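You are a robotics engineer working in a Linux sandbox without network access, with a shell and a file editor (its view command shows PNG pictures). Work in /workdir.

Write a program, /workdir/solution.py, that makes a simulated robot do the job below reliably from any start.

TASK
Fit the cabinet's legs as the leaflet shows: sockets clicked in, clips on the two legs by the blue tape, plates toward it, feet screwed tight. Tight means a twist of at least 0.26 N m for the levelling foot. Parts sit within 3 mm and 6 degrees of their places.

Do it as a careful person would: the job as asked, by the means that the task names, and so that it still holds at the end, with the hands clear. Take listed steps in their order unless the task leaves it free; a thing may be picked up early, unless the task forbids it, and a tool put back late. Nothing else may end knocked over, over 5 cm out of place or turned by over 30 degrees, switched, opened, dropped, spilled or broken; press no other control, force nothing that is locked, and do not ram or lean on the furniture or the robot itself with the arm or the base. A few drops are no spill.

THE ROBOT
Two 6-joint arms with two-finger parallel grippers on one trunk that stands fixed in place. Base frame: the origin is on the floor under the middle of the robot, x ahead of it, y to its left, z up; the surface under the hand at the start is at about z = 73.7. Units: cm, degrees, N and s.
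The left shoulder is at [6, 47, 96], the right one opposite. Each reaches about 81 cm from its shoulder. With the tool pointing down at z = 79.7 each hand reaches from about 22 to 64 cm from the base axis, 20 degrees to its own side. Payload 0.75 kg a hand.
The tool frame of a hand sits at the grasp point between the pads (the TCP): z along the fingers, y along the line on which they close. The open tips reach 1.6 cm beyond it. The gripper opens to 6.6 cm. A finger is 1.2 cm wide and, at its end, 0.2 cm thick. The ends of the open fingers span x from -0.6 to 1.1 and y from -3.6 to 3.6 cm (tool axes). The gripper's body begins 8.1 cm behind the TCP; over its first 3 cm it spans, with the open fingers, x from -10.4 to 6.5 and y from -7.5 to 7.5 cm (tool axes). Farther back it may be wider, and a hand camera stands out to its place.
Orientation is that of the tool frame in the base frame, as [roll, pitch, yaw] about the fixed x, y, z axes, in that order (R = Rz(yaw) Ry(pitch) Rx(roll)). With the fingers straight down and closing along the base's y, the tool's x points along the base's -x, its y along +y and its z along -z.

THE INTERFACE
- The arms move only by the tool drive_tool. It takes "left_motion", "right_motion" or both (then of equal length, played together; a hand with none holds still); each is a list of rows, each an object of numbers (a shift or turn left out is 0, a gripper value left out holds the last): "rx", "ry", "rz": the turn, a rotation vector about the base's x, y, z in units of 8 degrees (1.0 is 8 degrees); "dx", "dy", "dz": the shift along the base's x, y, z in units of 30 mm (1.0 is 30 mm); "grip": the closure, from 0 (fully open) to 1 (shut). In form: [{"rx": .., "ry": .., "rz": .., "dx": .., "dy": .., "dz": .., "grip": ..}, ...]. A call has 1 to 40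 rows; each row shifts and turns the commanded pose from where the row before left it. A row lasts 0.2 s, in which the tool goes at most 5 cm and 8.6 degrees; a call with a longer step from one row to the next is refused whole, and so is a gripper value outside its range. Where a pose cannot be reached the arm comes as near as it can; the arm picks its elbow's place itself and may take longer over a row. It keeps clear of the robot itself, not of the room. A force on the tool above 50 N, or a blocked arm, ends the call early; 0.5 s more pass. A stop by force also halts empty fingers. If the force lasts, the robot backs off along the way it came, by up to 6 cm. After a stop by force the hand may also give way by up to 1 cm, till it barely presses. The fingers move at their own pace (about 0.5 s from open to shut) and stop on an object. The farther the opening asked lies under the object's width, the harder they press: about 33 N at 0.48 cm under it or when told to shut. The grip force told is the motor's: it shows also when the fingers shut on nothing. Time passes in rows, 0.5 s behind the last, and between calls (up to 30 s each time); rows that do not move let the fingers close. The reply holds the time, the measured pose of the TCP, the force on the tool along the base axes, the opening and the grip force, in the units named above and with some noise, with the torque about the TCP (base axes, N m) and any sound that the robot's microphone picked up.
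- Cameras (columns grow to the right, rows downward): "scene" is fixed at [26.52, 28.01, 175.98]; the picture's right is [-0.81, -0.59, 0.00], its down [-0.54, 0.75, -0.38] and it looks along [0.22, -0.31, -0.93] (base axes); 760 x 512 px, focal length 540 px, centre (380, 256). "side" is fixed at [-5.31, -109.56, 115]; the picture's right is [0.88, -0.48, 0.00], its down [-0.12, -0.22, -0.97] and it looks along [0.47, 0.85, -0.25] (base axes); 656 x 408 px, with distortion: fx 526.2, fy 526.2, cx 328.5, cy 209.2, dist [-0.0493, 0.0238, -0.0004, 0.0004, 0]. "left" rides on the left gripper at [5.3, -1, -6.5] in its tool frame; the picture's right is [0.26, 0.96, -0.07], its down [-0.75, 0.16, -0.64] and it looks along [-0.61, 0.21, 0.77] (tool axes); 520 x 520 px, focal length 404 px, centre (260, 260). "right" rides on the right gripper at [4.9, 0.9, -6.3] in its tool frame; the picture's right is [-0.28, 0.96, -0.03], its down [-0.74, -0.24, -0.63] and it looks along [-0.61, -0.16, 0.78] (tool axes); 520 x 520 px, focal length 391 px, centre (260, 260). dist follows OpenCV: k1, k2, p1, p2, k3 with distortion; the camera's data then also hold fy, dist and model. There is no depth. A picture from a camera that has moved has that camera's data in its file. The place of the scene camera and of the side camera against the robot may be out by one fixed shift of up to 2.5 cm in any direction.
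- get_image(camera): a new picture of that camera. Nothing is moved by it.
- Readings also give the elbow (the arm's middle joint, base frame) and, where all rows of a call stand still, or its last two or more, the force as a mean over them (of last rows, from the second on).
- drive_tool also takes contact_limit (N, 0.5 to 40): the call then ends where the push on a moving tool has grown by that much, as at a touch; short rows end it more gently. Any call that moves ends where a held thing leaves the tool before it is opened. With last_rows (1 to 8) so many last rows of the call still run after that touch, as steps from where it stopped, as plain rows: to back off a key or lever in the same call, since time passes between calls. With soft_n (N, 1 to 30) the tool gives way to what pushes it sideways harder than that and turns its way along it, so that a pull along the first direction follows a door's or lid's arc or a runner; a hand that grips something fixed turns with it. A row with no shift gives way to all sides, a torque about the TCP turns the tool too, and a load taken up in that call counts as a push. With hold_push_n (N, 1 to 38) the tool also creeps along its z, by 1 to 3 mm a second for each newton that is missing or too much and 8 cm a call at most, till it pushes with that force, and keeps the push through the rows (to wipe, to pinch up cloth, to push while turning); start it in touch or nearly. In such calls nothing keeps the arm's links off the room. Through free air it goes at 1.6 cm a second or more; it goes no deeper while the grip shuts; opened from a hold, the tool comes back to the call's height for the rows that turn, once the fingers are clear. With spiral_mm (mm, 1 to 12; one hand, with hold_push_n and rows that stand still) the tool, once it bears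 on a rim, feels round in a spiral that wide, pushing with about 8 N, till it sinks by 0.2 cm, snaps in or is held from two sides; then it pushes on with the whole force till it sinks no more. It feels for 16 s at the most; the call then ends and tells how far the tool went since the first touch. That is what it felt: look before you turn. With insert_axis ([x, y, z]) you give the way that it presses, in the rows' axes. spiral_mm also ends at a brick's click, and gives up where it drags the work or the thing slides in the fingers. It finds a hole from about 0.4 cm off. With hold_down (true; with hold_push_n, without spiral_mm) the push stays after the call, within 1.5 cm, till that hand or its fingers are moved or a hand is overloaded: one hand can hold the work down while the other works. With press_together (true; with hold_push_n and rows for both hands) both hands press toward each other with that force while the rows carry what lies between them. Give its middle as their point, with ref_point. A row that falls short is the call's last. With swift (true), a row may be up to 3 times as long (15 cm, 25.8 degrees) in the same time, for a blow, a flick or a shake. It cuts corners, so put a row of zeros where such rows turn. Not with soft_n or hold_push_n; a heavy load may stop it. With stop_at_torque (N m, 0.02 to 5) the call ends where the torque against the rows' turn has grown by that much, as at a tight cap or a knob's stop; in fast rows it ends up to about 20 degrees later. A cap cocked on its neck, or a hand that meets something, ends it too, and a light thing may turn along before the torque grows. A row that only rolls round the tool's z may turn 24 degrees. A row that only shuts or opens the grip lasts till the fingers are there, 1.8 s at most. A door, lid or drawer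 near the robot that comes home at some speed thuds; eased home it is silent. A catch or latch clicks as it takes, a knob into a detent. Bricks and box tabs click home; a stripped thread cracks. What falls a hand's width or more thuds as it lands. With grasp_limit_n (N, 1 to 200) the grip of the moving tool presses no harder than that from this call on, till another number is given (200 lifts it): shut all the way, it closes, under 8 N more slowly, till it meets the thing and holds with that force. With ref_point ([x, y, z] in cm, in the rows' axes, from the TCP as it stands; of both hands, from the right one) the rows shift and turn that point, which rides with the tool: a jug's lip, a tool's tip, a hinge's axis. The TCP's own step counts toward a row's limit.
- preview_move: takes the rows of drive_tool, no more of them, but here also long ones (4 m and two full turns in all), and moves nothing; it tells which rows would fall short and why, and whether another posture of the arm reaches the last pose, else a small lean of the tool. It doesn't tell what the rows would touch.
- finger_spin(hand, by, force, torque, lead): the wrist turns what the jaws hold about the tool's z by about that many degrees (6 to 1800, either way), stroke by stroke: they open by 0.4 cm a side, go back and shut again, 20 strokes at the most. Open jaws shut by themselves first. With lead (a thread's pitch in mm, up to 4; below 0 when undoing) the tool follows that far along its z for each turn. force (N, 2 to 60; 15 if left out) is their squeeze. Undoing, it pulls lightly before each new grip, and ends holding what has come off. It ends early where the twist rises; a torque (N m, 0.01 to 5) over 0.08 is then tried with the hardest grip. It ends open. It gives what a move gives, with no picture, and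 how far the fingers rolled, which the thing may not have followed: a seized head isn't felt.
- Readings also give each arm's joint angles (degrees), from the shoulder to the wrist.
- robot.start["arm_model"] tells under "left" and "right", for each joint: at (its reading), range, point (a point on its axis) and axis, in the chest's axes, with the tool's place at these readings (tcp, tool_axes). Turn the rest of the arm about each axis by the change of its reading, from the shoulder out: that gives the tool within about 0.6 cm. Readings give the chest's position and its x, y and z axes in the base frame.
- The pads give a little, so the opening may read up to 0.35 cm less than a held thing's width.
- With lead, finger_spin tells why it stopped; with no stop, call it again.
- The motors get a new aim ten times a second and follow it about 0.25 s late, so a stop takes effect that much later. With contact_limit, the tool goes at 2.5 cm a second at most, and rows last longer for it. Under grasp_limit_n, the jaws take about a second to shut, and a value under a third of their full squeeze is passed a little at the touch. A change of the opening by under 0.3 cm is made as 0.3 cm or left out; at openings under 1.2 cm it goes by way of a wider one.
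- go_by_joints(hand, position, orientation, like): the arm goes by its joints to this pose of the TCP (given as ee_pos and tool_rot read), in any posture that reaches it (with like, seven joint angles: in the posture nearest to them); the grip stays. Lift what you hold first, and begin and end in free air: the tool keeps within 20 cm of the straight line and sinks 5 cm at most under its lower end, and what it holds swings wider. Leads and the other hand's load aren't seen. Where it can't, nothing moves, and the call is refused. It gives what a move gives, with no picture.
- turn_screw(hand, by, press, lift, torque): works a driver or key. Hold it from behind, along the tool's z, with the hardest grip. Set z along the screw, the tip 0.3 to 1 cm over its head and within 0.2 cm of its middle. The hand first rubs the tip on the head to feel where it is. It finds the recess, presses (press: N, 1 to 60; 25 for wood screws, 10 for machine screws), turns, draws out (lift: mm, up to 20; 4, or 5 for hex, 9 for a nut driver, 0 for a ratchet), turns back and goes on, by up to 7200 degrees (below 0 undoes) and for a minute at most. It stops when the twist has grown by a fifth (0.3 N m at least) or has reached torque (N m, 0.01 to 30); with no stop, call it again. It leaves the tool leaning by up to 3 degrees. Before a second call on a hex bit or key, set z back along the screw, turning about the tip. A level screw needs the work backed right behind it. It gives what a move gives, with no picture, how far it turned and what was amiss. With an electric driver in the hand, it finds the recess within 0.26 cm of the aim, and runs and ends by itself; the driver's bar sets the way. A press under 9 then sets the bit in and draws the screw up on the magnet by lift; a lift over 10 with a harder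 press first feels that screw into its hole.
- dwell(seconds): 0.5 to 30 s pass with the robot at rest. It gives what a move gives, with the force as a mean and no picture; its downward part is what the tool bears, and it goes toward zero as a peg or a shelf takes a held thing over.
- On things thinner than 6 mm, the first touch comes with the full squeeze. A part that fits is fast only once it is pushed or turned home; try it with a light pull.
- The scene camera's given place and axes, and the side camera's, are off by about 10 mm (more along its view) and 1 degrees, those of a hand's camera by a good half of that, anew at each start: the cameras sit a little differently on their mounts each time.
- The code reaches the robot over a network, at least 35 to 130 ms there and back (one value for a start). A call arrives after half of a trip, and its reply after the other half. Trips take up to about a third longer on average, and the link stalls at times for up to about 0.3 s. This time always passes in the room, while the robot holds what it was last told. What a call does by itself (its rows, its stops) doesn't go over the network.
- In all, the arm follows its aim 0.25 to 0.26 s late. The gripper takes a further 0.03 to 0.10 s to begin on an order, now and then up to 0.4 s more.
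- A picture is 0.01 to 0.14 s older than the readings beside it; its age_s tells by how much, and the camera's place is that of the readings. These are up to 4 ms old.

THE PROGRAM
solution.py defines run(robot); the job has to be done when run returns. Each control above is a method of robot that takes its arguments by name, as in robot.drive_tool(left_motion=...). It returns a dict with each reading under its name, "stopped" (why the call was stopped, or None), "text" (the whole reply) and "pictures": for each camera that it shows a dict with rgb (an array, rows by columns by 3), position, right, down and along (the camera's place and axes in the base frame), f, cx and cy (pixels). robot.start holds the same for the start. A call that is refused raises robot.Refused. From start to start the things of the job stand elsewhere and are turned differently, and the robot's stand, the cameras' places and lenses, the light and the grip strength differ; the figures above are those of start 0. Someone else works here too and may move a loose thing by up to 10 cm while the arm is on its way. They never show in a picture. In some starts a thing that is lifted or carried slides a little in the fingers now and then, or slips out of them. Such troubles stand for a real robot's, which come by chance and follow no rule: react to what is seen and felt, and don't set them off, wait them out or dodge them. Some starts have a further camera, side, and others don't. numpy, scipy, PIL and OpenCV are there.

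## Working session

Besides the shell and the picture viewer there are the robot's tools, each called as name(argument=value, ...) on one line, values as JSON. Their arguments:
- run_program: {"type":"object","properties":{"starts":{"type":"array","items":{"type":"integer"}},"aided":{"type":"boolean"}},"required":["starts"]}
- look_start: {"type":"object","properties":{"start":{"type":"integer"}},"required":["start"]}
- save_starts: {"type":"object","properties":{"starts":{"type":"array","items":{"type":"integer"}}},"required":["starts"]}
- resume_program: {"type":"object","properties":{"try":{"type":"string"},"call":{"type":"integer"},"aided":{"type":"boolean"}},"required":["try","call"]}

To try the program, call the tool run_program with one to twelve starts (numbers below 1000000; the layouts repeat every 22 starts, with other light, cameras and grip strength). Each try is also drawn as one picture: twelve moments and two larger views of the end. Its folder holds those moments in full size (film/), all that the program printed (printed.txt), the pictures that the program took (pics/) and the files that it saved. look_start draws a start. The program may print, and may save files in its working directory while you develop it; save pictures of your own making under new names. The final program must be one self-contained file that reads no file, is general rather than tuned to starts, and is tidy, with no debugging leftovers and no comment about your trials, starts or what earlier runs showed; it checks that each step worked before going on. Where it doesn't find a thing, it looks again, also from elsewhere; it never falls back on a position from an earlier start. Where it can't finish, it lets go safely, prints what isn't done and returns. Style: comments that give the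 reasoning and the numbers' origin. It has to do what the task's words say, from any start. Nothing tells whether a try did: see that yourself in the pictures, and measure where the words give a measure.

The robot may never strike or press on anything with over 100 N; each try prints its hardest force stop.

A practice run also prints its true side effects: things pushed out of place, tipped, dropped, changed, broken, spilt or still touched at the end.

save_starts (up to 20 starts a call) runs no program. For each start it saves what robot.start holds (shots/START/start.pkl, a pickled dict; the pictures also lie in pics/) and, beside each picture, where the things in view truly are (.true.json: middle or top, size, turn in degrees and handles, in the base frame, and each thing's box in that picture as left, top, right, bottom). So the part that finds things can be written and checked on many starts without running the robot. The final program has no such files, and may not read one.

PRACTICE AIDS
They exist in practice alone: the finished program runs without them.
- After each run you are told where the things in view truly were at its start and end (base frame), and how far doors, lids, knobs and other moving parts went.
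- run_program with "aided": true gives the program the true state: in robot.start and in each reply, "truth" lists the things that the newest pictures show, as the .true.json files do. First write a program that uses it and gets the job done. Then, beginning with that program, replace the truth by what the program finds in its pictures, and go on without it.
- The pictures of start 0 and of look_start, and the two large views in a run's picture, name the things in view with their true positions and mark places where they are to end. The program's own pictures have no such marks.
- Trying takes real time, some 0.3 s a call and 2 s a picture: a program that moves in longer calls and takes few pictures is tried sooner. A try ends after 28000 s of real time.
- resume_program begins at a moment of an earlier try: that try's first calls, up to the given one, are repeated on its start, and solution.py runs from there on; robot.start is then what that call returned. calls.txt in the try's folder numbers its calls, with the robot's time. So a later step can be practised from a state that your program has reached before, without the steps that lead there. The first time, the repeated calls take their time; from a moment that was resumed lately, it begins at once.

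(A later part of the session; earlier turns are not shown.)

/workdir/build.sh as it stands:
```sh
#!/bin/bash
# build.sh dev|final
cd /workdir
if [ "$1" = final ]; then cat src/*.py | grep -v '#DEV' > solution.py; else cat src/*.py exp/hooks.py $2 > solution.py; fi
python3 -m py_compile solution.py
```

```bash
cd /workdir && cat src/80_job.py
```

```text
# ---------------------------------------------------------------------------
# The job
# ---------------------------------------------------------------------------

PITCH = 0.3  # of the foot's thread, cm a turn
# The twist read at the wrist when a foot counts as tight: the 0.26 N m asked for, the wrist's own
# friction (0.15 at most) and a margin.
TIGHT = 0.55
BARELY_TIGHT = 0.47  # which has to do if it is kept up, where the pads or the panel slip before that
# N, down on a foot that is nearly home; by its own weight alone, the panel may turn at 0.5 N m.
HOLD_DOWN = 12.0
PLUMB_REACH = 56.5  # from the shoulder, at which a plumb hand can still turn a foot
MOST_TURN = 24  # of the panel, which keeps this turn; a thing may end turned by 30 degrees
NEAR_HOME = 4.3  # how near the panel is put back to where it lay; a thing may end 5 cm out of place
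FRONT = ("front left", "front right")


class Job(Hands):
    def __init__(self, robot):
        super().__init__(robot)
        self.done, self.home = set(), None

    # Sliding the panel

    def stretch(self, poses):
        """How far the corners lie from their arms' shoulders at these panel poses, at the worst."""
        return np.max([norm((poses @ self.seat("socket", corner))[..., :2, 3] - self.arm_for(corner).shoulder[:2], axis=-1)
                       for corner in CORNERS], axis=0)

    def free_way(self, start, goal, margin):
        """Whether the panel can slide straight from start to goal without coming near anything."""
        rims = [along(slab(block.pose, *BOARDS[name][:2] * self.scale), 0.5)[0] for name, block in self.blocks.items()]
        rims += [body for part in self.loose if self.panel.outside(part.place) > 0 for body in part.bodies]
        points = np.vstack(rims + [np.zeros((1, 3))])
        gaps = [self.panel.at(between(start, goal, share)).outside(points).min() for share in np.linspace(0, 1, 9)]
        return min(gaps) > min(margin, gaps[0] - 0.2)

    def effort(self, poses, start):
        """How far the panel's corners move between start and these poses, at the most."""
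        corners = np.c_[slab(np.eye(4), *PANEL[:2] * self.scale), np.ones(4)].T
        return norm((poses - start) @ corners, axis=-2).max(axis=-1)

    def inside_edge(self, poses, points):
        """How far these points of the panel are on the table's side of its edge, at the least."""
        return np.min([(inv(self.edge) @ poses @ frame(point))[:, 0, 3] for point in points], axis=0)

    def near_pose(self):
        """Where the corners are best in reach. A place from which one straight push brings the panel
        home again is worth 3 cm of reach."""
        poses = np.array([shifted(turned(self.home, self.home[:3, 3], turn), shift)
                          for turn in range(-MOST_TURN, MOST_TURN + 1, 3) for shift in grid(24, 1.0)])
        # The front holes, where the pressing is done, stay over the table.
        poses = poses[self.inside_edge(poses, [self.seat("socket", corner)[:3, 3] for corner in FRONT]) > 0.5]
        costs = np.maximum(self.stretch(poses), PLUMB_REACH - 1) + 0.05 * self.effort(poses, self.panel.pose)
        least, best = self.stretch(self.panel.pose), self.panel.pose
        for i in np.argsort(costs):
            aside, back = (inv(poses[i]) @ self.home)[:2, 3]
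            cost = costs[i] + 3 * (abs(aside) > NEAR_HOME)
            if cost < least and self.free_way(self.panel.pose, poses[i], 1.1):
                if not self.free_way(poses[i], poses[i] @ frame([0, back - 1, 0]), 0.6):
                    cost = costs[i] + 3
                if cost < least:
                    least, best = cost, poses[i]
        log("slide", to_six(self.panel.pose), to_six(best), self.stretch(best))  #DEV
        return best

    def draw_near(self):
        """The back corners lie up to 76 cm from the shoulders, too far to work at; so both hands
        draw the panel in by its front sockets."""
        self.survey()
        goal, holds = self.near_pose(), []
        if self.stretch(self.panel.pose) < max(self.stretch(goal) + 1, PLUMB_REACH):
            return
        for arm, corner in zip(self.arms, FRONT):
            poses = grasps(self.stack(corner)["socket"])
            # Square to the panel, the two hands (15 cm wide, 25 cm apart) are clear of each other.
            skew = np.abs(poses[:, :3, 1] @ self.panel.pose[:3, 1])
            costs = arm.strain(poses) + arm.strain(goal @ inv(self.panel.pose) @ poses) + np.where(skew < 0.3, 0, np.inf)
            if np.isinf(costs.min()):
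                raise Trouble("the panel is out of reach")
            self.fly(arm, raised(poses[costs.argmin()], 6.0), OPENING)
            self.see_panel(self.view(arm))
            socket = self.stack(corner)["socket"]
            self.take_hold(arm, socket, grasps(socket, poses[costs.argmin()]))
            arm.relax()
            holds.append(inv(self.panel.pose) @ arm.tool)
        start, aim = self.panel.pose, goal
        for _ in range(3):  # the soft arms trail by a centimetre or two, so what is left is added on
            count = int(min(self.effort(aim, start) / 0.8 + 3, 40))
            way = [between(start, aim, share) for share in np.linspace(0, 1, count)]
            rows = [arm.rows(arm.track([pose @ hold for pose in way], 1.5)) for arm, hold in zip(self.arms, holds)]
            if self.link.call("drive_tool", left_motion=rows[0], right_motion=rows[1])["stopped"]:
                self.arms[0].command = self.arms[1].command = None
                raise Stopped("the panel doesn't slide")
            left, right = (arm.tool[:3, 3] for arm in self.arms)
            yaw = heading(right - left) - heading((holds[1] - holds[0])[:3, 3])
            self.note_panel(upright((left + right - rot_z(yaw) @ (holds[0] + holds[1])[:3, 3]) / 2, yaw))
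            log("  slid", to_six(inv(goal) @ self.panel.pose), *self.arms)  #DEV
            left_over = self.effort(self.panel.pose, goal)
            if left_over < 0.6:
                break
            start, aim = aim, between(aim, goal @ inv(self.panel.pose) @ aim, min(1, 2 / left_over))
        for arm in self.arms:
            arm.relax()
        for arm in self.arms:
            self.let_go(arm)

    def put_back(self):
        """Pushes the panel back by its edges. A pull on the legs would lever their sockets out."""
        self.survey()
        corners, lengths = slab(np.eye(4), *PANEL[:2] * self.scale), np.arange(0, 24, 0.5)
        for azimuth in (90, 0, 180) * 2:  # a block may be in the way of one push until another is made
            poses = np.array([self.panel.pose @ frame(toward(azimuth) * length) for length in lengths])
            costs = norm((poses - self.home)[:, :3, 3], axis=1)
            if azimuth == 90:
                costs += 2 * np.maximum(0.5 - self.inside_edge(poses, corners), 0)
            elif costs[0] < 4.9:  # a push from the side tends to turn the clips, so it is made only if needed
                continue
            length = next(lengths[i] for i in np.argsort(costs) if self.free_way(poses[0], poses[i], 0.5))
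            if length > (0.9 if costs[0] > 4.9 else 1.9) and self.shove(azimuth, length):
                self.survey()
        if norm(self.panel.place - self.home[:3, 3]) > 5:
            raise Trouble("the panel doesn't go all the way back")

    def shove(self, azimuth, length):
        """Pushes on the middle of an edge, if a hand gets there. With both open fingers bearing, it goes straight."""
        ahead, size = toward(azimuth), PANEL * self.scale
        edge = -ahead * (np.abs(ahead) @ size + 0.6) - UP * (size[2] - 0.3)  # a pushing hand rides 0.4 cm high

        def way(panel, first_lean, last_lean):
            return np.array([panel @ frame(edge + ahead * go, leaning(azimuth, lean)) @ frame(-UP * FINGER_REACH)
                             for go, lean in np.linspace((-0.8, first_lean), (length, last_lean), 6)])

        offers = [(np.inf, None, None)]
        for arm, leans in itertools.product(self.arms, itertools.product(range(-20, 41, 5), repeat=2)):
            poses = way(self.panel.pose, *leans)
            touching = [poses[0], shifted(poses[-1], -length * self.panel.pose[:3, :3] @ ahead)]
            cost = arm.strain(poses).max() + abs(leans[1] - leans[0]) / 20
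            if np.isfinite(cost) and min(self.room(pose, OPENING, self.panel.place - 5 * UP) for pose in touching) > 1:
                offers.append((cost, arm, leans))
        cost, arm, leans = min(offers, key=lambda offer: offer[0])
        if np.isinf(cost):
            return False
        log("  shove", azimuth, length, arm.side, leans)  #DEV
        self.travel(arm, raised(way(self.panel.pose, *leans)[0], 8.0), OPENING)
        poses = way(self.see_panel(self.view(arm)), *leans)
        arm.move(poses[0], pace=1.5)
        arm.settle(poses[0], 0.1, tries=3)
        # It slides at about 5 N. Faster than 0.5 cm a second it chatters, which turns the clips.
        arm.play(arm.track(arm.path(poses[1:], 0.1), 3.0, self.panel.pose[:3, :3] @ ahead))
        log("  shoved", arm, poses[-1])  #DEV
        arm.relax()
        here = shifted(arm.tool, -self.panel.pose[:3, :3] @ ahead)
        arm.move(here, raised(here, 3.0), pace=1.0)
        self.note_panel(self.panel.pose @ frame(ahead * length))
        return True

    # Screwing

    @staticmethod
    def swing(arm, pose, axis, sense):
        """How far the hand can carry on round a plumb axis from this pose. The wrist's stop is at 175 degrees."""
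        angles = np.arange(0, 330, 4.0)
        twist = arm.wound(pose, axis) + sense * angles
        possible = np.isfinite(arm.strain(np.array([turned(pose, axis, sense * a) for a in angles]), 180))
        return angles[max(np.argmin(possible & (sense * twist < 160)) - 1, 0)]

    def best_stroke(self, arm, foot):
        """The grasp from which the longest stroke begins, and its length.

        Out of plumb reach, a leaning hand circles the foot."""
        best = None, 20
        for lean in (0, 10, 15, 20, 25, 30, 35):
            middle = raised(grasps(foot, frame(axes=leaning(arm.outward(foot.place), lean))), -0.3)
            half = min(self.swing(arm, middle, foot.place, sense) for sense in (1, -1))
            half = half if lean == 0 else min(half, 60)
            if 2 * half > best[1] + 8:
                best = turned(middle, foot.place, half), 2 * half
        if best[0] is None:
            raise Trouble("the foot is out of reach")
        return best

    def stroke(self, arm, foot, length, seat_level):
        """One clockwise stroke with the foot in the fingers. It ends early, and tells so, where the twist rises."""
        start, lead, angles = arm.tool, PITCH * self.scale / 360, [3.0]
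        while angles[-1] < length:
            # The stop comes 0.25 s late and the twist grows by 0.15 N m a degree, so the end is taken slowly.
            angles.append(angles[-1] + (7.5 if foot.place[2] - seat_level - angles[-1] * lead > 0.22 else 3.0))
        poses, met = [raised(turned(start, foot.place, -angle), -angle * lead) for angle in angles], False
        while poses and not met:
            near = foot.place[2] + (poses[:22][-1] - start)[2, 3] < seat_level + 0.22
            try:
                arm.play(arm.track(poses[:22], HOLD_DOWN if near else 3.0), stop_at_torque=0.2)
                poses, met = poses[22:], arm.twist > 0.3  # a rise in a call's last moment doesn't stop it
            except Stopped:
                met = True
        foot.pose = shifted(foot.pose, carry(arm.tool @ inv(start), foot.place) - foot.place)
        log("  stroke", (heading(start[:3, 1]) - heading(arm.tool[:3, 1]) + 10) % 360 - 10, foot.place - [0, 0, seat_level], arm, met)  #DEV
        return met

    def turn_back(self, arm, foot):
        """Opens, swings back round the foot to where a stroke begins, shuts, and tells its length."""
        if arm.command is None:
            arm.set_grip(OPENING)
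            arm.jump(arm.tool)
        else:
            arm.relax()
            arm.set_grip(OPENING)
        here, (start, length) = arm.tool, self.best_stroke(arm, foot)
        back = arm.wound(start, foot.place) - arm.wound(here, foot.place)
        way = [turned(between(here, turned(start, foot.place, -back), min(3 * share, 1)), foot.place, back * share)
               for share in np.linspace(0, 1, int(abs(back) / 16) + 3)]
        arm.play(arm.track(way + [start]), swift=True)
        arm.settle(start, 0.08, tries=3)
        self.shut_on(arm, foot)
        return length

    def twist_tight(self, arm, foot):
        """Turns on by single degrees, and tells whether the foot got tight."""
        start, twists, tight = arm.tool, [], False
        while not tight and len(twists) < 30 and self.holds(arm, foot):
            arm.play(arm.track([turned(start, foot.place, -len(twists) - 1)], HOLD_DOWN))
            twists.append(arm.twist)
            tight = twists[-1] >= TIGHT or np.sum(np.array(twists) >= BARELY_TIGHT) >= 5
        log("  twists", np.array(twists), arm, start)  #DEV
        # The twist has jammed the tenon in its socket; back in the middle of its play, the leg stands free.
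        here = arm.tool
        arm.play(arm.track([turned(here, foot.place, angle) for angle in (1.5, 3.0, 4.0)], 6.0))
        return tight

    def screw(self, arm, corner):
        """Screws down the foot that the fingers are shut on, stroke by stroke, until it is tight."""
        foot = self.stack(corner)["foot"]
        axis = carry(self.panel.pose, self.seat("foot", corner)[:3, 3])
        length = self.swing(arm, arm.tool, foot.place, -1)
        turns = (foot.place[2] - axis[2]) / (PITCH * self.scale) + 2  # it can't take more
        while turns > 0:
            turns -= length / 360
            met = self.stroke(arm, foot, length, axis[2])
            if not self.holds(arm, foot):
                break
            axis[:2] += 0.5 * (foot.place - axis)[:2]  # the panel may creep
            foot.pose = upright([*axis[:2], max(foot.place[2], axis[2] - 0.1)], 0)
            self.fitted[corner]["foot"] = foot.at(inv(self.panel.pose) @ foot.pose)
            length = self.turn_back(arm, foot)
            if met and self.twist_tight(arm, foot):
                return
        raise Trouble("the foot doesn't get tight")

    # The steps

    def fetch(self, kind, corner):
        """Gets a part of this kind into the hand that serves the corner."""
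        arm = self.arm_for(corner)
        goal = Thing(self.shapes[kind], self.panel.pose @ self.seat(kind, corner))
        parts = [part for part in self.loose if part.kind == kind] or [self.search(kind)]
        cost, part = min(((self.best_grasp(arm, part, goal)[0], part) for part in parts), key=lambda pair: pair[0])
        if cost > 9:  # as much as a lean of 35 degrees at both ends
            offers = [(self.best_grasp(giver, part)[0], giver, part) for part in parts
                      for giver in [min(self.arms, key=lambda arm: norm(arm.shoulder - part.place))]]
            # The awkward ones are handed over; that leaves the easy ones for the arm that fits them itself.
            cost, giver, part = min(offers, key=lambda offer: abs(offer[0] - 3.5))
            if np.isinf(cost):
                raise Trouble(f"no {kind} is within reach")
            part = self.hand_over(giver, part, arm, goal)
        self.pick(arm, part, goal)

    def sits(self, arm, kind, corner):
        """Looks whether a part sits as it should; if it can be, from where it would be taken hold of again."""
        cost, grasp = self.second_grasp(arm, kind, corner)
        axes = grasp[:3, :3] if np.isfinite(cost) else leaning(arm.outward(grasp[:3, 3]), 0)
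        x, y, z, tilt, turn = self.check_seat(arm, kind, corner, axes)
        if kind == "socket":
            return self.clicked()
        # The task allows 0.3 cm and 6 degrees. Sideways, a part that is down is held more closely than it is seen.
        return norm([x, y]) < 1.2 and z < 0.3 and tilt < 3.5 and abs(turn) < 3.5

    def second_grasp(self, arm, kind, corner):
        part = self.stack(corner)[kind]
        # Under a foot, which is wider, the fingers have to come in aslant.
        least = 32 if kind != "foot" and "foot" in self.fitted[corner] else 0
        later = np.repeat(np.where(LEANS < least, np.inf, 0), len(AZIMUTHS))
        return self.best_grasp(arm, part, part.at(self.panel.pose @ self.seat(kind, corner)), later)

    def straighten(self, arm, kind, corner):
        """Works a part that sits high, askew or turned down onto its seat."""
        part, (cost, grasp) = self.stack(corner)[kind], self.second_grasp(arm, kind, corner)
        if np.isinf(cost):
            raise Trouble(f"the {kind} is out of reach")
        self.travel(arm, raised(grasp, 6.0), OPENING)
        try:
            self.take_hold(arm, part, grasp)
        except Missing:
            del self.fitted[corner][kind]
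            raise
        arm.relax()
        seat = self.panel.pose @ self.seat(kind, corner)
        seat = upright([*part.place[:2], seat[2, 3]], yaw_of(seat if kind == "clip" else part.pose))
        arm.load, height = Thing(part.shape, inv(arm.tool) @ part.pose, sunk=False), part.place[2] - seat[2, 3]
        if kind != "foot" and height > self.way_in(kind) - 0.35:  # it only stands on its hole
            arm.move(raised(arm.tool, 2.5), pace=0.6)
            self.insert(arm, corner)
            return
        try:
            tool = raised(seat, height) @ inv(arm.load.pose)
            arm.move(tool, pace=0.2)
            self.wiggle(arm, tool, 0.1, 1.5, 4.0)
            if kind == "foot":  # if it is high because its socket has come up, this clicks that in again
                for force in (12, 22, 32):
                    arm.push(arm.tool, force)
                arm.relax()
            else:
                self.press_home(arm, raised(seat, self.way_in(kind)) @ inv(arm.load.pose), firmly=True)
        finally:
            self.leave_load(arm, corner)

    def fit(self, kind, corner):
        """Fits a part, or puts right the one that is there."""
        arm, self.link.heard = self.arm_for(corner), self.link.heard if kind == "socket" else ""
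        # That a foot is tight doesn't show, so it is always tried.
        right = kind in self.fitted[corner] and self.sits(arm, kind, corner) and kind != "foot"
        for _ in range(3):
            if right:
                break
            self.done.discard((kind, corner))
            if kind in self.fitted[corner]:
                self.straighten(arm, kind, corner)
            else:
                self.fetch(kind, corner)
                self.insert(arm, corner)
            if kind == "foot":
                self.screw(arm, corner)
            self.let_go(arm)
            right = self.sits(arm, kind, corner)
        if not right:
            raise Trouble(f"the {kind} doesn't sit right")
        self.fitted[corner][kind].pose = self.seat(kind, corner)
        self.done.add((kind, corner))

    def recover(self):
        """After any trouble: frees the hands, looks at everything anew, and sets down what they hold."""
        for arm in self.arms:
            if arm.load and arm.gap < 0.8:
                arm.load = None
            if arm.command is not None:
                arm.relax()
            if not arm.load:
                arm.set_grip(OPENING)
            arm.back_off()
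        if self.panel:
            self.survey()
        for arm in self.arms:
            if arm.load:
                self.set_down(arm, self.stands(arm.load.kind, arm))

    def attempt(self, what, action, *arguments, tries=4):
        """Does a step, again after trouble. Tells whether it worked."""
        for count in range(tries):
            log("==", what, count)  #DEV
            try:
                if count or any(arm.load or arm.command is None for arm in self.arms):
                    self.recover()
                action(*arguments)
                return True
            except (Trouble, self.link.robot.Refused) as trouble:
                print(f"{what}: {trouble}")
        return False

    def work(self):
        for arm in self.arms:
            arm.jump(arm.tool)
        if self.attempt("calibrating", self.calibrate) and self.attempt("looking round", self.survey):
            self.home = self.panel.pose
            self.assemble()

    def assemble(self):
        for kind, corner in PLAN:
            if (kind, corner) in self.done:  #DEV
                continue  #DEV
            if kind != "socket" and ("socket" if kind == "leg" else "leg", corner) not in self.done:
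                continue
            if (kind, corner) == PLAN[2] and self.done >= set(PLAN[:2]):
                self.attempt("drawing the panel near", self.draw_near)
            self.attempt(f"{corner} {kind}", self.fit, kind, corner, tries=6)
        self.attempt("putting the panel back", self.put_back, tries=2)
        for corner in FRONT:  # the clips are loose on their legs, and may have turned since
            if ("clip", corner) in self.done:
                self.attempt(f"{corner} clip", self.fit, "clip", corner)


# The front sockets come first, as they are the handles for sliding the panel. Otherwise each
# step begins on the side where its parts lie, and at the back, so that the hand needn't reach over.
PLAN = ([("socket", corner) for corner in CORNERS]
        + [("leg", corner) for corner in ("back right", "front right", "back left", "front left")]
        + [("clip", corner) for corner in FRONT]
        + [("foot", corner) for corner in ("back right", "front right", "back left", "front left")])


def run(robot):
    job = Job(robot)
    job.work()
    job.attempt("clearing the hands", job.park, tries=2)
    undone = [f"{corner} {kind}" for kind, corner in PLAN if (kind, corner) not in job.done]
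    print("Not done: " + ", ".join(undone) if undone else "All legs are fitted.")
```

```bash
cd /workdir && ./build.sh dev && cat src/70_handling.py
```

```text
# ---------------------------------------------------------------------------
# Handling the parts
# ---------------------------------------------------------------------------

# Heights on each kind: where the pads should bear, and how low the fingertips may come
# (clear of the socket's flange, and of what the clip and the foot lie on).
GRIPS = {"socket": (1.75, 0.75), "leg": (4.0, 2.5), "clip": (1.05, 0.35), "foot": (0.95, 0.3)}
LEEWAY = 2.0  # how much wider than a part the fingers open
# The push (N) that tries whether a part has found its hole, and how far it then sinks at least;
# on the rim it reads 0.25 at most. The socket's pegs are tight, and the foot soon meets its thread.
ENTRY = {"socket": (16.0, 0.35), "leg": (9.0, 0.38), "clip": (8.0, 0.35), "foot": (7.0, 0.2)}
LEANS = np.arange(0.0, 46.0, 4.0)
AZIMUTHS = np.arange(-180.0, 180.0, 10.0)
ATTITUDES = np.array([frame(axes=leaning(azimuth, lean)) for lean in LEANS for azimuth in AZIMUTHS])


def grasps(thing, attitudes=ATTITUDES):
    """Tool poses that hold an upright part. The fingers always close level, so a lean doesn't tip it."""
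    bearing, lowest = np.array(GRIPS[thing.kind]) * thing.shape.scale
    poses, fingers = attitudes.copy(), attitudes[..., :3, 2]
    beyond = (bearing - lowest - 0.6 * norm(fingers[..., :2], axis=-1)) / -fingers[..., 2]
    poses[..., :3, 3] = carry(thing.pose, UP * bearing) + fingers * (beyond - FINGER_REACH)[..., None]
    return poses


def alike(thing):
    """The poses in which the part would sit just the same."""
    return np.array([spun(thing.pose, turn) for turn in range(0, 360, thing.shape.period or 15)])


class Hands(Bench):
    # Planning

    def grasp_costs(self, arm, part, goal=None):
        """All grasps of the part, and their strain at the pick and, if there is one, at the goal."""
        poses = grasps(part)
        lift = frame(UP * 2.5)  # the way out of a hole or into one must be in reach, too
        costs = arm.strain(lift @ poses)
        if part.kind == "clip":  # the fingers must miss the plate's corners, which a lean brings nearer
            skew = np.abs(poses[:, :3, 1] @ part.pose[:3, 1])
            costs += np.where(skew + 0.4 * norm(poses[:, :2, 2], axis=1) < 0.42, 3 * skew ** 2, np.inf)
        if part.kind == "leg":  # the tenon has to show: inside the picture, and not behind the leg's own rim
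            cameras = poses @ arm.mount
            rays = unit(carry(part.pose, -UP * part.shape.stem) - cameras[:, :3, 3])
            above = np.degrees(np.arcsin(arm.upper_ray[1]) - np.arcsin((rays * cameras[:, :3, 1]).sum(axis=1)))
            aslant = np.degrees(np.arccos(-rays[:, 2]))
            costs += (np.maximum(above + 8, 0) + 0.4 * np.maximum(28 - aslant, 0)) * (0.1 if goal is None else 1.0)
        if goal is not None:
            lift = frame(UP * (self.way_in(part.kind) + 0.5))
            costs += 1.5 * arm.strain((lift @ alike(goal) @ inv(part.pose))[:, None] @ poses).min(axis=0)
        return poses, costs

    def easiest(self, part, poses, costs, places):
        """(cost, index) of the best tool pose that has room for holding the part at its place."""
        best = np.inf, 0
        for i in np.argsort(costs):
            if costs[i] >= best[0]:
                break
            room = self.room(poses[i], part.shape.waist + LEEWAY, places[i])
            if room > 0.1:
                best = min(best, (costs[i] + 4 * max(1.0 - room, 0), i))
        return best

    def best_grasp(self, arm, part, goal=None, later=0.0):
        """(cost, tool pose) of the easiest grasp, with its later costs; the cost is infinite if there is none."""
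        poses, costs = self.grasp_costs(arm, part, goal)
        cost, i = self.easiest(part, poses, costs + later, [part.place] * len(poses))
        return cost, poses[i]

    def way_in(self, kind):
        """How far a part sinks from its first touch to its seat."""
        return self.shapes["leg"].height if kind == "clip" else self.shapes[kind].stem

    def tool_for(self, arm, goal):
        """The easiest tool pose that brings the load to the goal, or to a pose that is as good."""
        poses = alike(goal) @ inv(arm.load.pose)
        costs = arm.strain(frame(UP * 0.5) @ poses, 140, spare=0)
        if np.isinf(costs.min()):
            raise Trouble(f"the {goal.kind} can't be brought there as it is held")
        return poses[costs.argmin()]

    # Picking and setting down

    def close_look(self, arm, part, grasp):
        """Looks at a loose part from just over its grasp; if it isn't there, from higher up."""
        for distance, radius, least in ((12.5, 1.5, 0.55), (30.0, 13.0, 0.8)):
            view, others = self.look_at(arm, part, grasp[:3, :3], distance), self.parts(but_near=part.place)
            seen = [thing for mark, thing in spot(view, part, radius, 1 if radius < 2 else 5, others)
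                    if mark > least * SURE[part.kind]]
            if seen:
                thing = min(seen, key=lambda thing: norm(thing.place - part.place))
                if norm(thing.place - part.place) > 2 and part.sunk:
                    break  # its block has been moved, with all the others in it
                if part.kind == "socket":
                    thing.pose = spun(thing.pose, quarter_turns(thing, part))
                log("  look", distance, thing.place - part.place, thing)  #DEV
                return thing
        raise Trouble(f"the {part.kind} isn't where it was")

    def take_hold(self, arm, part, grasp):
        """From above the part: down round it, and shut."""
        above = raised(grasp, part.shape.height - GRIPS[part.kind][1] * self.scale + 0.8)
        arm.move(raised(above, max(arm.tool[2, 3] - above[2, 3], 0)), above, pace=2.5, grip=part.shape.waist + LEEWAY)
        arm.settle(above, 0.15, tries=3)
        arm.move(grasp, pace=1.0)
        if not arm.settle(grasp, 0.07, tries=4):
            arm.settle(grasp, 0.2, tries=3)
        log("  round", arm, grasp)  #DEV
        if norm(arm.tool[:3, 3] - grasp[:3, 3]) > 0.5:
            raise Trouble(f"the fingers don't get round the {part.kind}")
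        self.shut_on(arm, part)

    def shut_on(self, arm, part):
        arm.set_grip(0)
        if not self.holds(arm, part):
            trouble = Missing if arm.gap < part.shape.waist else Trouble
            arm.set_grip(OPENING)
            raise trouble(f"the fingers missed the {part.kind}")

    @staticmethod
    def holds(arm, part):
        return -0.55 < arm.gap - part.shape.waist < 0.25  # the pads give by up to 0.35

    def pick(self, arm, part, goal=None, later=0.0):
        for _ in range(4):
            cost, grasp = self.best_grasp(arm, part, goal, later)
            if np.isinf(cost):
                break
            seen = self.close_look(arm, part, grasp)
            near = norm(seen.place - part.place) < 2
            moved = self.standing(part.kind, seen.place, yaw_of(seen.pose))
            turn = abs(wrap(yaw_of(seen.pose) - yaw_of(part.pose))) if part.kind == "clip" else 0
            part.pose, part.sunk = (seen.pose, part.sunk) if near else (moved.pose, moved.sunk)
            grasp = grasps(part, grasp)
            if near and turn < 8 and arm.slack(raised(grasp, 2.5)) > 0:
                self.take_hold(arm, part, grasp)
                self.loose.remove(part)
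                pose = inv(arm.tool) @ part.pose
                pose[1, 3] -= carry(pose, UP * GRIPS[part.kind][0] * self.scale)[1]  # the fingers centre it
                arm.load = Thing(part.shape, pose, sunk=False)
                arm.relax()
                arm.move(raised(arm.tool, 2.5), pace=0.6)
                self.check_load(arm)
                return
        raise Trouble(f"the {arm.side} hand can't get at the {part.kind}")

    @staticmethod
    def let_go(arm):
        arm.relax()
        here, arm.load = arm.tool, None
        arm.set_grip(arm.gap + LEEWAY - 0.3)
        arm.move(raised(here, 3.0), arm.eased(raised(here, 6.0)), pace=1.5)

    def stands(self, kind, taker, goal=None):
        """The poses in which a part can be stood on the panel, and what each then costs the taker."""
        poses, costs = [], []
        for x, y in itertools.product((-7.5, -5, -2.5, 0, 2.5, 5, 7.5), (-10, -7, -3, 0, 3, 7)):
            part = self.standing(kind, carry(self.panel.pose, np.array([x, y, 0]) * self.scale), yaw_of(self.panel.pose))
            if not near_any(part, self.parts(), 8):
                for turn in range(0, 360, 15):
                    poses.append(spun(part.pose, turn))
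                    if turn < (part.shape.period or 1):
                        # Nearer the front, a part that topples may fall off the table.
                        costs.append(self.best_grasp(taker, part.at(poses[-1]), goal)[0] + 0.5 * (y < -5))
                    else:
                        costs.append(costs[-(part.shape.period or 15) // 15])
        if not poses:
            raise Trouble(f"there is no place to stand the {kind}")
        return np.array(poses), np.array(costs)

    def best_stand(self, arm, load, stands):
        """(cost, tool pose) for standing this load in the best of these poses."""
        tools = stands[0] @ inv(load.pose)
        cost, i = self.easiest(load, tools, arm.strain(frame(UP) @ tools) + stands[1], stands[0][:, :3, 3])
        return cost, tools[i]

    def set_down(self, arm, stands):
        """Stands the load on its stem."""
        cost, tool = self.best_stand(arm, arm.load, stands)
        if np.isinf(cost):
            raise Trouble(f"there is no place to stand the {arm.load.kind}")
        place = carry(tool, arm.load.place)
        self.look_with_load(arm, tool, place - UP * arm.load.shape.stem)
        axis = tool[:3, :3] @ arm.load.pose[:3, 2]
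        axes = rot(np.degrees(np.cross(axis, UP))) @ tool[:3, :3]
        tool = frame(place - axes @ arm.load.place, axes)
        arm.move(raised(tool, 2.0), raised(tool, 0.4), pace=2.0)
        arm.settle(raised(tool, 0.4), 0.1, tries=3)
        arm.move(raised(tool, -0.1), pace=0.2)
        arm.push(raised(tool, -0.1), 2.0)
        log("  down", arm, tool)  #DEV
        here = arm.tool @ arm.load.pose
        part = self.standing(arm.load.kind, here[:3, 3], yaw_of(here))
        self.loose.append(part)
        self.let_go(arm)
        return part

    def hand_over(self, giver, part, taker, goal):
        """Stands a part on the panel where, and turned so that, the taker can best bring it to the goal."""
        stands = self.stands(part.kind, taker, goal)
        # It has to be set down with the same lean as it is picked with.
        later = [self.best_stand(giver, part.at(inv(grasp) @ part.pose), stands)[0]
                 for grasp in grasps(part)[::len(AZIMUTHS)]]
        self.pick(giver, part, later=np.repeat(later, len(AZIMUTHS)))
        return self.set_down(giver, stands)

    # Fitting

    def aim_load(self, arm, corner):
        """The tool pose at which the load first touches its hole. Both are taken from one picture,
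        so that what is left of the arm's errors drops out."""
        kind = arm.load.kind
        mouth = raised(self.seat(kind, corner), self.way_in(kind))
        goal = arm.load.at(self.panel.pose @ mouth)
        view, panel = self.look_with_load(arm, self.tool_for(arm, goal), goal.place - UP * goal.shape.stem)
        goal = upright(carry(panel, mouth[:3, 3]), yaw_of(panel))
        if kind in ("clip", "foot"):  # a leg has some play in its socket
            leg = self.fitted[corner]["leg"].at(panel @ self.seat("leg", corner))
            others = [part for part in self.parts() if part.kind != "leg"]
            fit = Fit(view, leg, (0.05, 0.05, 0.03, 1.5, 1.5, 0.1), others=others)
            log("  leg top", fit, fit.thing.top - leg.top)  #DEV
            if fit.support > 0.6:
                goal = shifted(goal, fit.thing.top - leg.top)
        return self.tool_for(arm, arm.load.at(goal))

    @staticmethod
    def sunk_by(arm, touch):
        """How far the load has gone down since the tool had the pose of the first touch."""
        return (carry(touch, arm.load.place) - carry(arm.tool, arm.load.place))[2]

    @staticmethod
    def wiggle(arm, pose, radius, twist, force):
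        """Bears down while the load goes once round a small circle and twists to and fro."""
        centre = carry(pose, arm.load.place)
        circle = [turned(shifted(pose, toward(angle) * radius), centre, twist * toward(2 * angle)[1])
                  for angle in range(0, 421, 30)]
        arm.play(arm.track(circle + [pose], force))

    def feel_in(self, arm, touch):
        """Sets the load on its hole and slides it in growing circles until it sinks. Tells whether it did.

        It slides under 4 N: more would drag the loose panel or swing the part in the fingers."""
        force, depth = ENTRY[arm.load.kind]
        twist = 30 if arm.load.kind == "leg" else 12  # degrees for each cm of radius; a leg's turn is hard to see
        arm.move(raised(touch, 2.0), raised(touch, 0.35), pace=2.0)
        arm.settle(raised(touch, 0.35), 0.05, carry(arm.load.pose, -UP * arm.load.shape.stem))
        arm.move(raised(touch, -0.05), pace=0.2)
        log("  touch", arm, touch)  #DEV
        for radius in (0.0, 0.08, 0.16, 0.24, 0.32):
            if radius:
                self.wiggle(arm, raised(touch, -self.sunk_by(arm, touch)), radius, twist * radius, 3.5)
            arm.push(raised(touch, -self.sunk_by(arm, touch)), force)
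            log("  circle", radius, arm, touch)  #DEV
            if self.sunk_by(arm, touch) > depth:
                return True
        return False

    def press_home(self, arm, touch, firmly=False):
        """Pushes the entered load down to its seat, a socket until it clicks. Tells whether it got there."""
        kind, way, force = arm.load.kind, self.way_in(arm.load.kind), 3.0
        # A part that binds would throw the soft arm sideways, so the aim is never far ahead of it.
        while kind != "socket" and force < 16 and (before := self.sunk_by(arm, touch)) < way - 0.4:
            arm.move(raised(touch, -before - (0.5 if before < 3.5 else 0.8)), pace=0.5)
            if self.sunk_by(arm, touch) < before + 0.12:
                force += 1.5
                self.wiggle(arm, raised(touch, -before - 0.1), 0.1, 6.0 if kind == "clip" else 2.0, force)
            log("  down", force, arm, touch)  #DEV
        # The socket's snap takes up to 32 N, and the joints' friction reads as some newtons more.
        # Under that much, a hand that leans by over 15 degrees cocks the socket; so it leaves that to a new grasp.
        for force in range(18, 70 if firmly or tilt_of(touch) > 165 else 30, 5) if kind == "socket" else (4, 9):
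            if self.clicked() or arm.reading("force")[2] > 41:
                break
            arm.push(frame(arm.tool[:3, 3] - UP * 0.05, touch[:3, :3]), force)
            log("  press", force, arm, raised(touch, -way), self.link.heard)  #DEV
        return self.clicked() if kind == "socket" else -0.3 < self.sunk_by(arm, touch) - way < 0.45

    def clicked(self):
        return any(sound in self.link.heard for sound in ("snap", "click"))

    def check_seat(self, arm, kind, corner, axes):
        """Looks at a part on its corner, notes its pose, and returns how far it is off: x, y, z, tilt, turn."""
        view, seat = self.look_at(arm, self.stack(corner)[kind], axes), self.seat(kind, corner)
        panel = self.see_panel(view)
        part = self.fitted[corner].pop(kind)
        turns = {"foot": FLUTE_TURNS, "clip": range(-32, 33, 8)}.get(kind, [0])
        # Once let go, it may have dropped to its seat.
        poses = [panel @ spun(pose, turn) for pose in (part.pose, seat) for turn in turns]
        hidden = view.mask(view.cover + bodies_of(other for other in self.parts() if other.top[2] > poses[0][2, 3] + 1))
        poses += peaks(view, [part.at(pose) for pose in poses], grid(1.0, 0.1), 3.5, hidden, 1)
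        fit = max((Fit(view, part.at(pose), (0.3, 0.3, 0.3, 1.5, 1.5, 6.0), reaches, self.parts())
                   for pose in poses for reaches in ((14, 8, 5, 3, 3), (5, 3, 3))), key=lambda fit: fit.closeness)
        log("  seat", fit, to_six(inv(panel @ seat) @ fit.pose), fit.thing)  #DEV
        if fit.support < 0.55:
            self.fitted[corner][kind] = part
            return np.full(5, np.inf)
        self.fitted[corner][kind] = part.at(inv(panel) @ fit.pose)
        off = inv(panel @ seat) @ fit.pose
        return np.r_[off[:3, 3], tilt_of(off), wrap(yaw_of(off)) if kind == "clip" else 0]

    def insert(self, arm, corner):
        """Brings the load onto its corner; a foot only into the mouth of its thread."""
        kind = arm.load.kind
        for count in range(3):
            if count == 2 and kind == "socket":  # its pegs are hidden, and may lie the other way
                arm.load.pose = spun(arm.load.pose, 90)
            touch, home = self.aim_load(arm, corner), False
            self.link.heard = ""
            try:
                home = self.feel_in(arm, touch) and (kind == "foot" or self.press_home(arm, touch))
            finally:
                # A part that is well in stays there, whatever has happened: it would pull up what it is in.
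                if home or self.sunk_by(arm, touch) > 0.55:
                    self.leave_load(arm, corner)
            if not arm.load:
                return
            arm.relax()
            arm.move(raised(touch, 1.5), pace=0.3)
        raise Trouble(f"the {kind} doesn't go in")

    def leave_load(self, arm, corner):
        """Notes that the load is now on the corner, and that the panel has gone along with it."""
        pose, kind, arm.load = arm.tool @ arm.load.pose, arm.load.kind, None
        off = (pose - self.panel.pose @ self.seat(kind, corner))[:3, 3]
        self.note_panel(shifted(self.panel.pose, off))
        # If it seems lower than its seat, the fingers have slid down on it.
        self.fitted[corner][kind] = Thing(self.shapes[kind], inv(self.panel.pose) @ raised(pose, max(-off[2], 0)))
```

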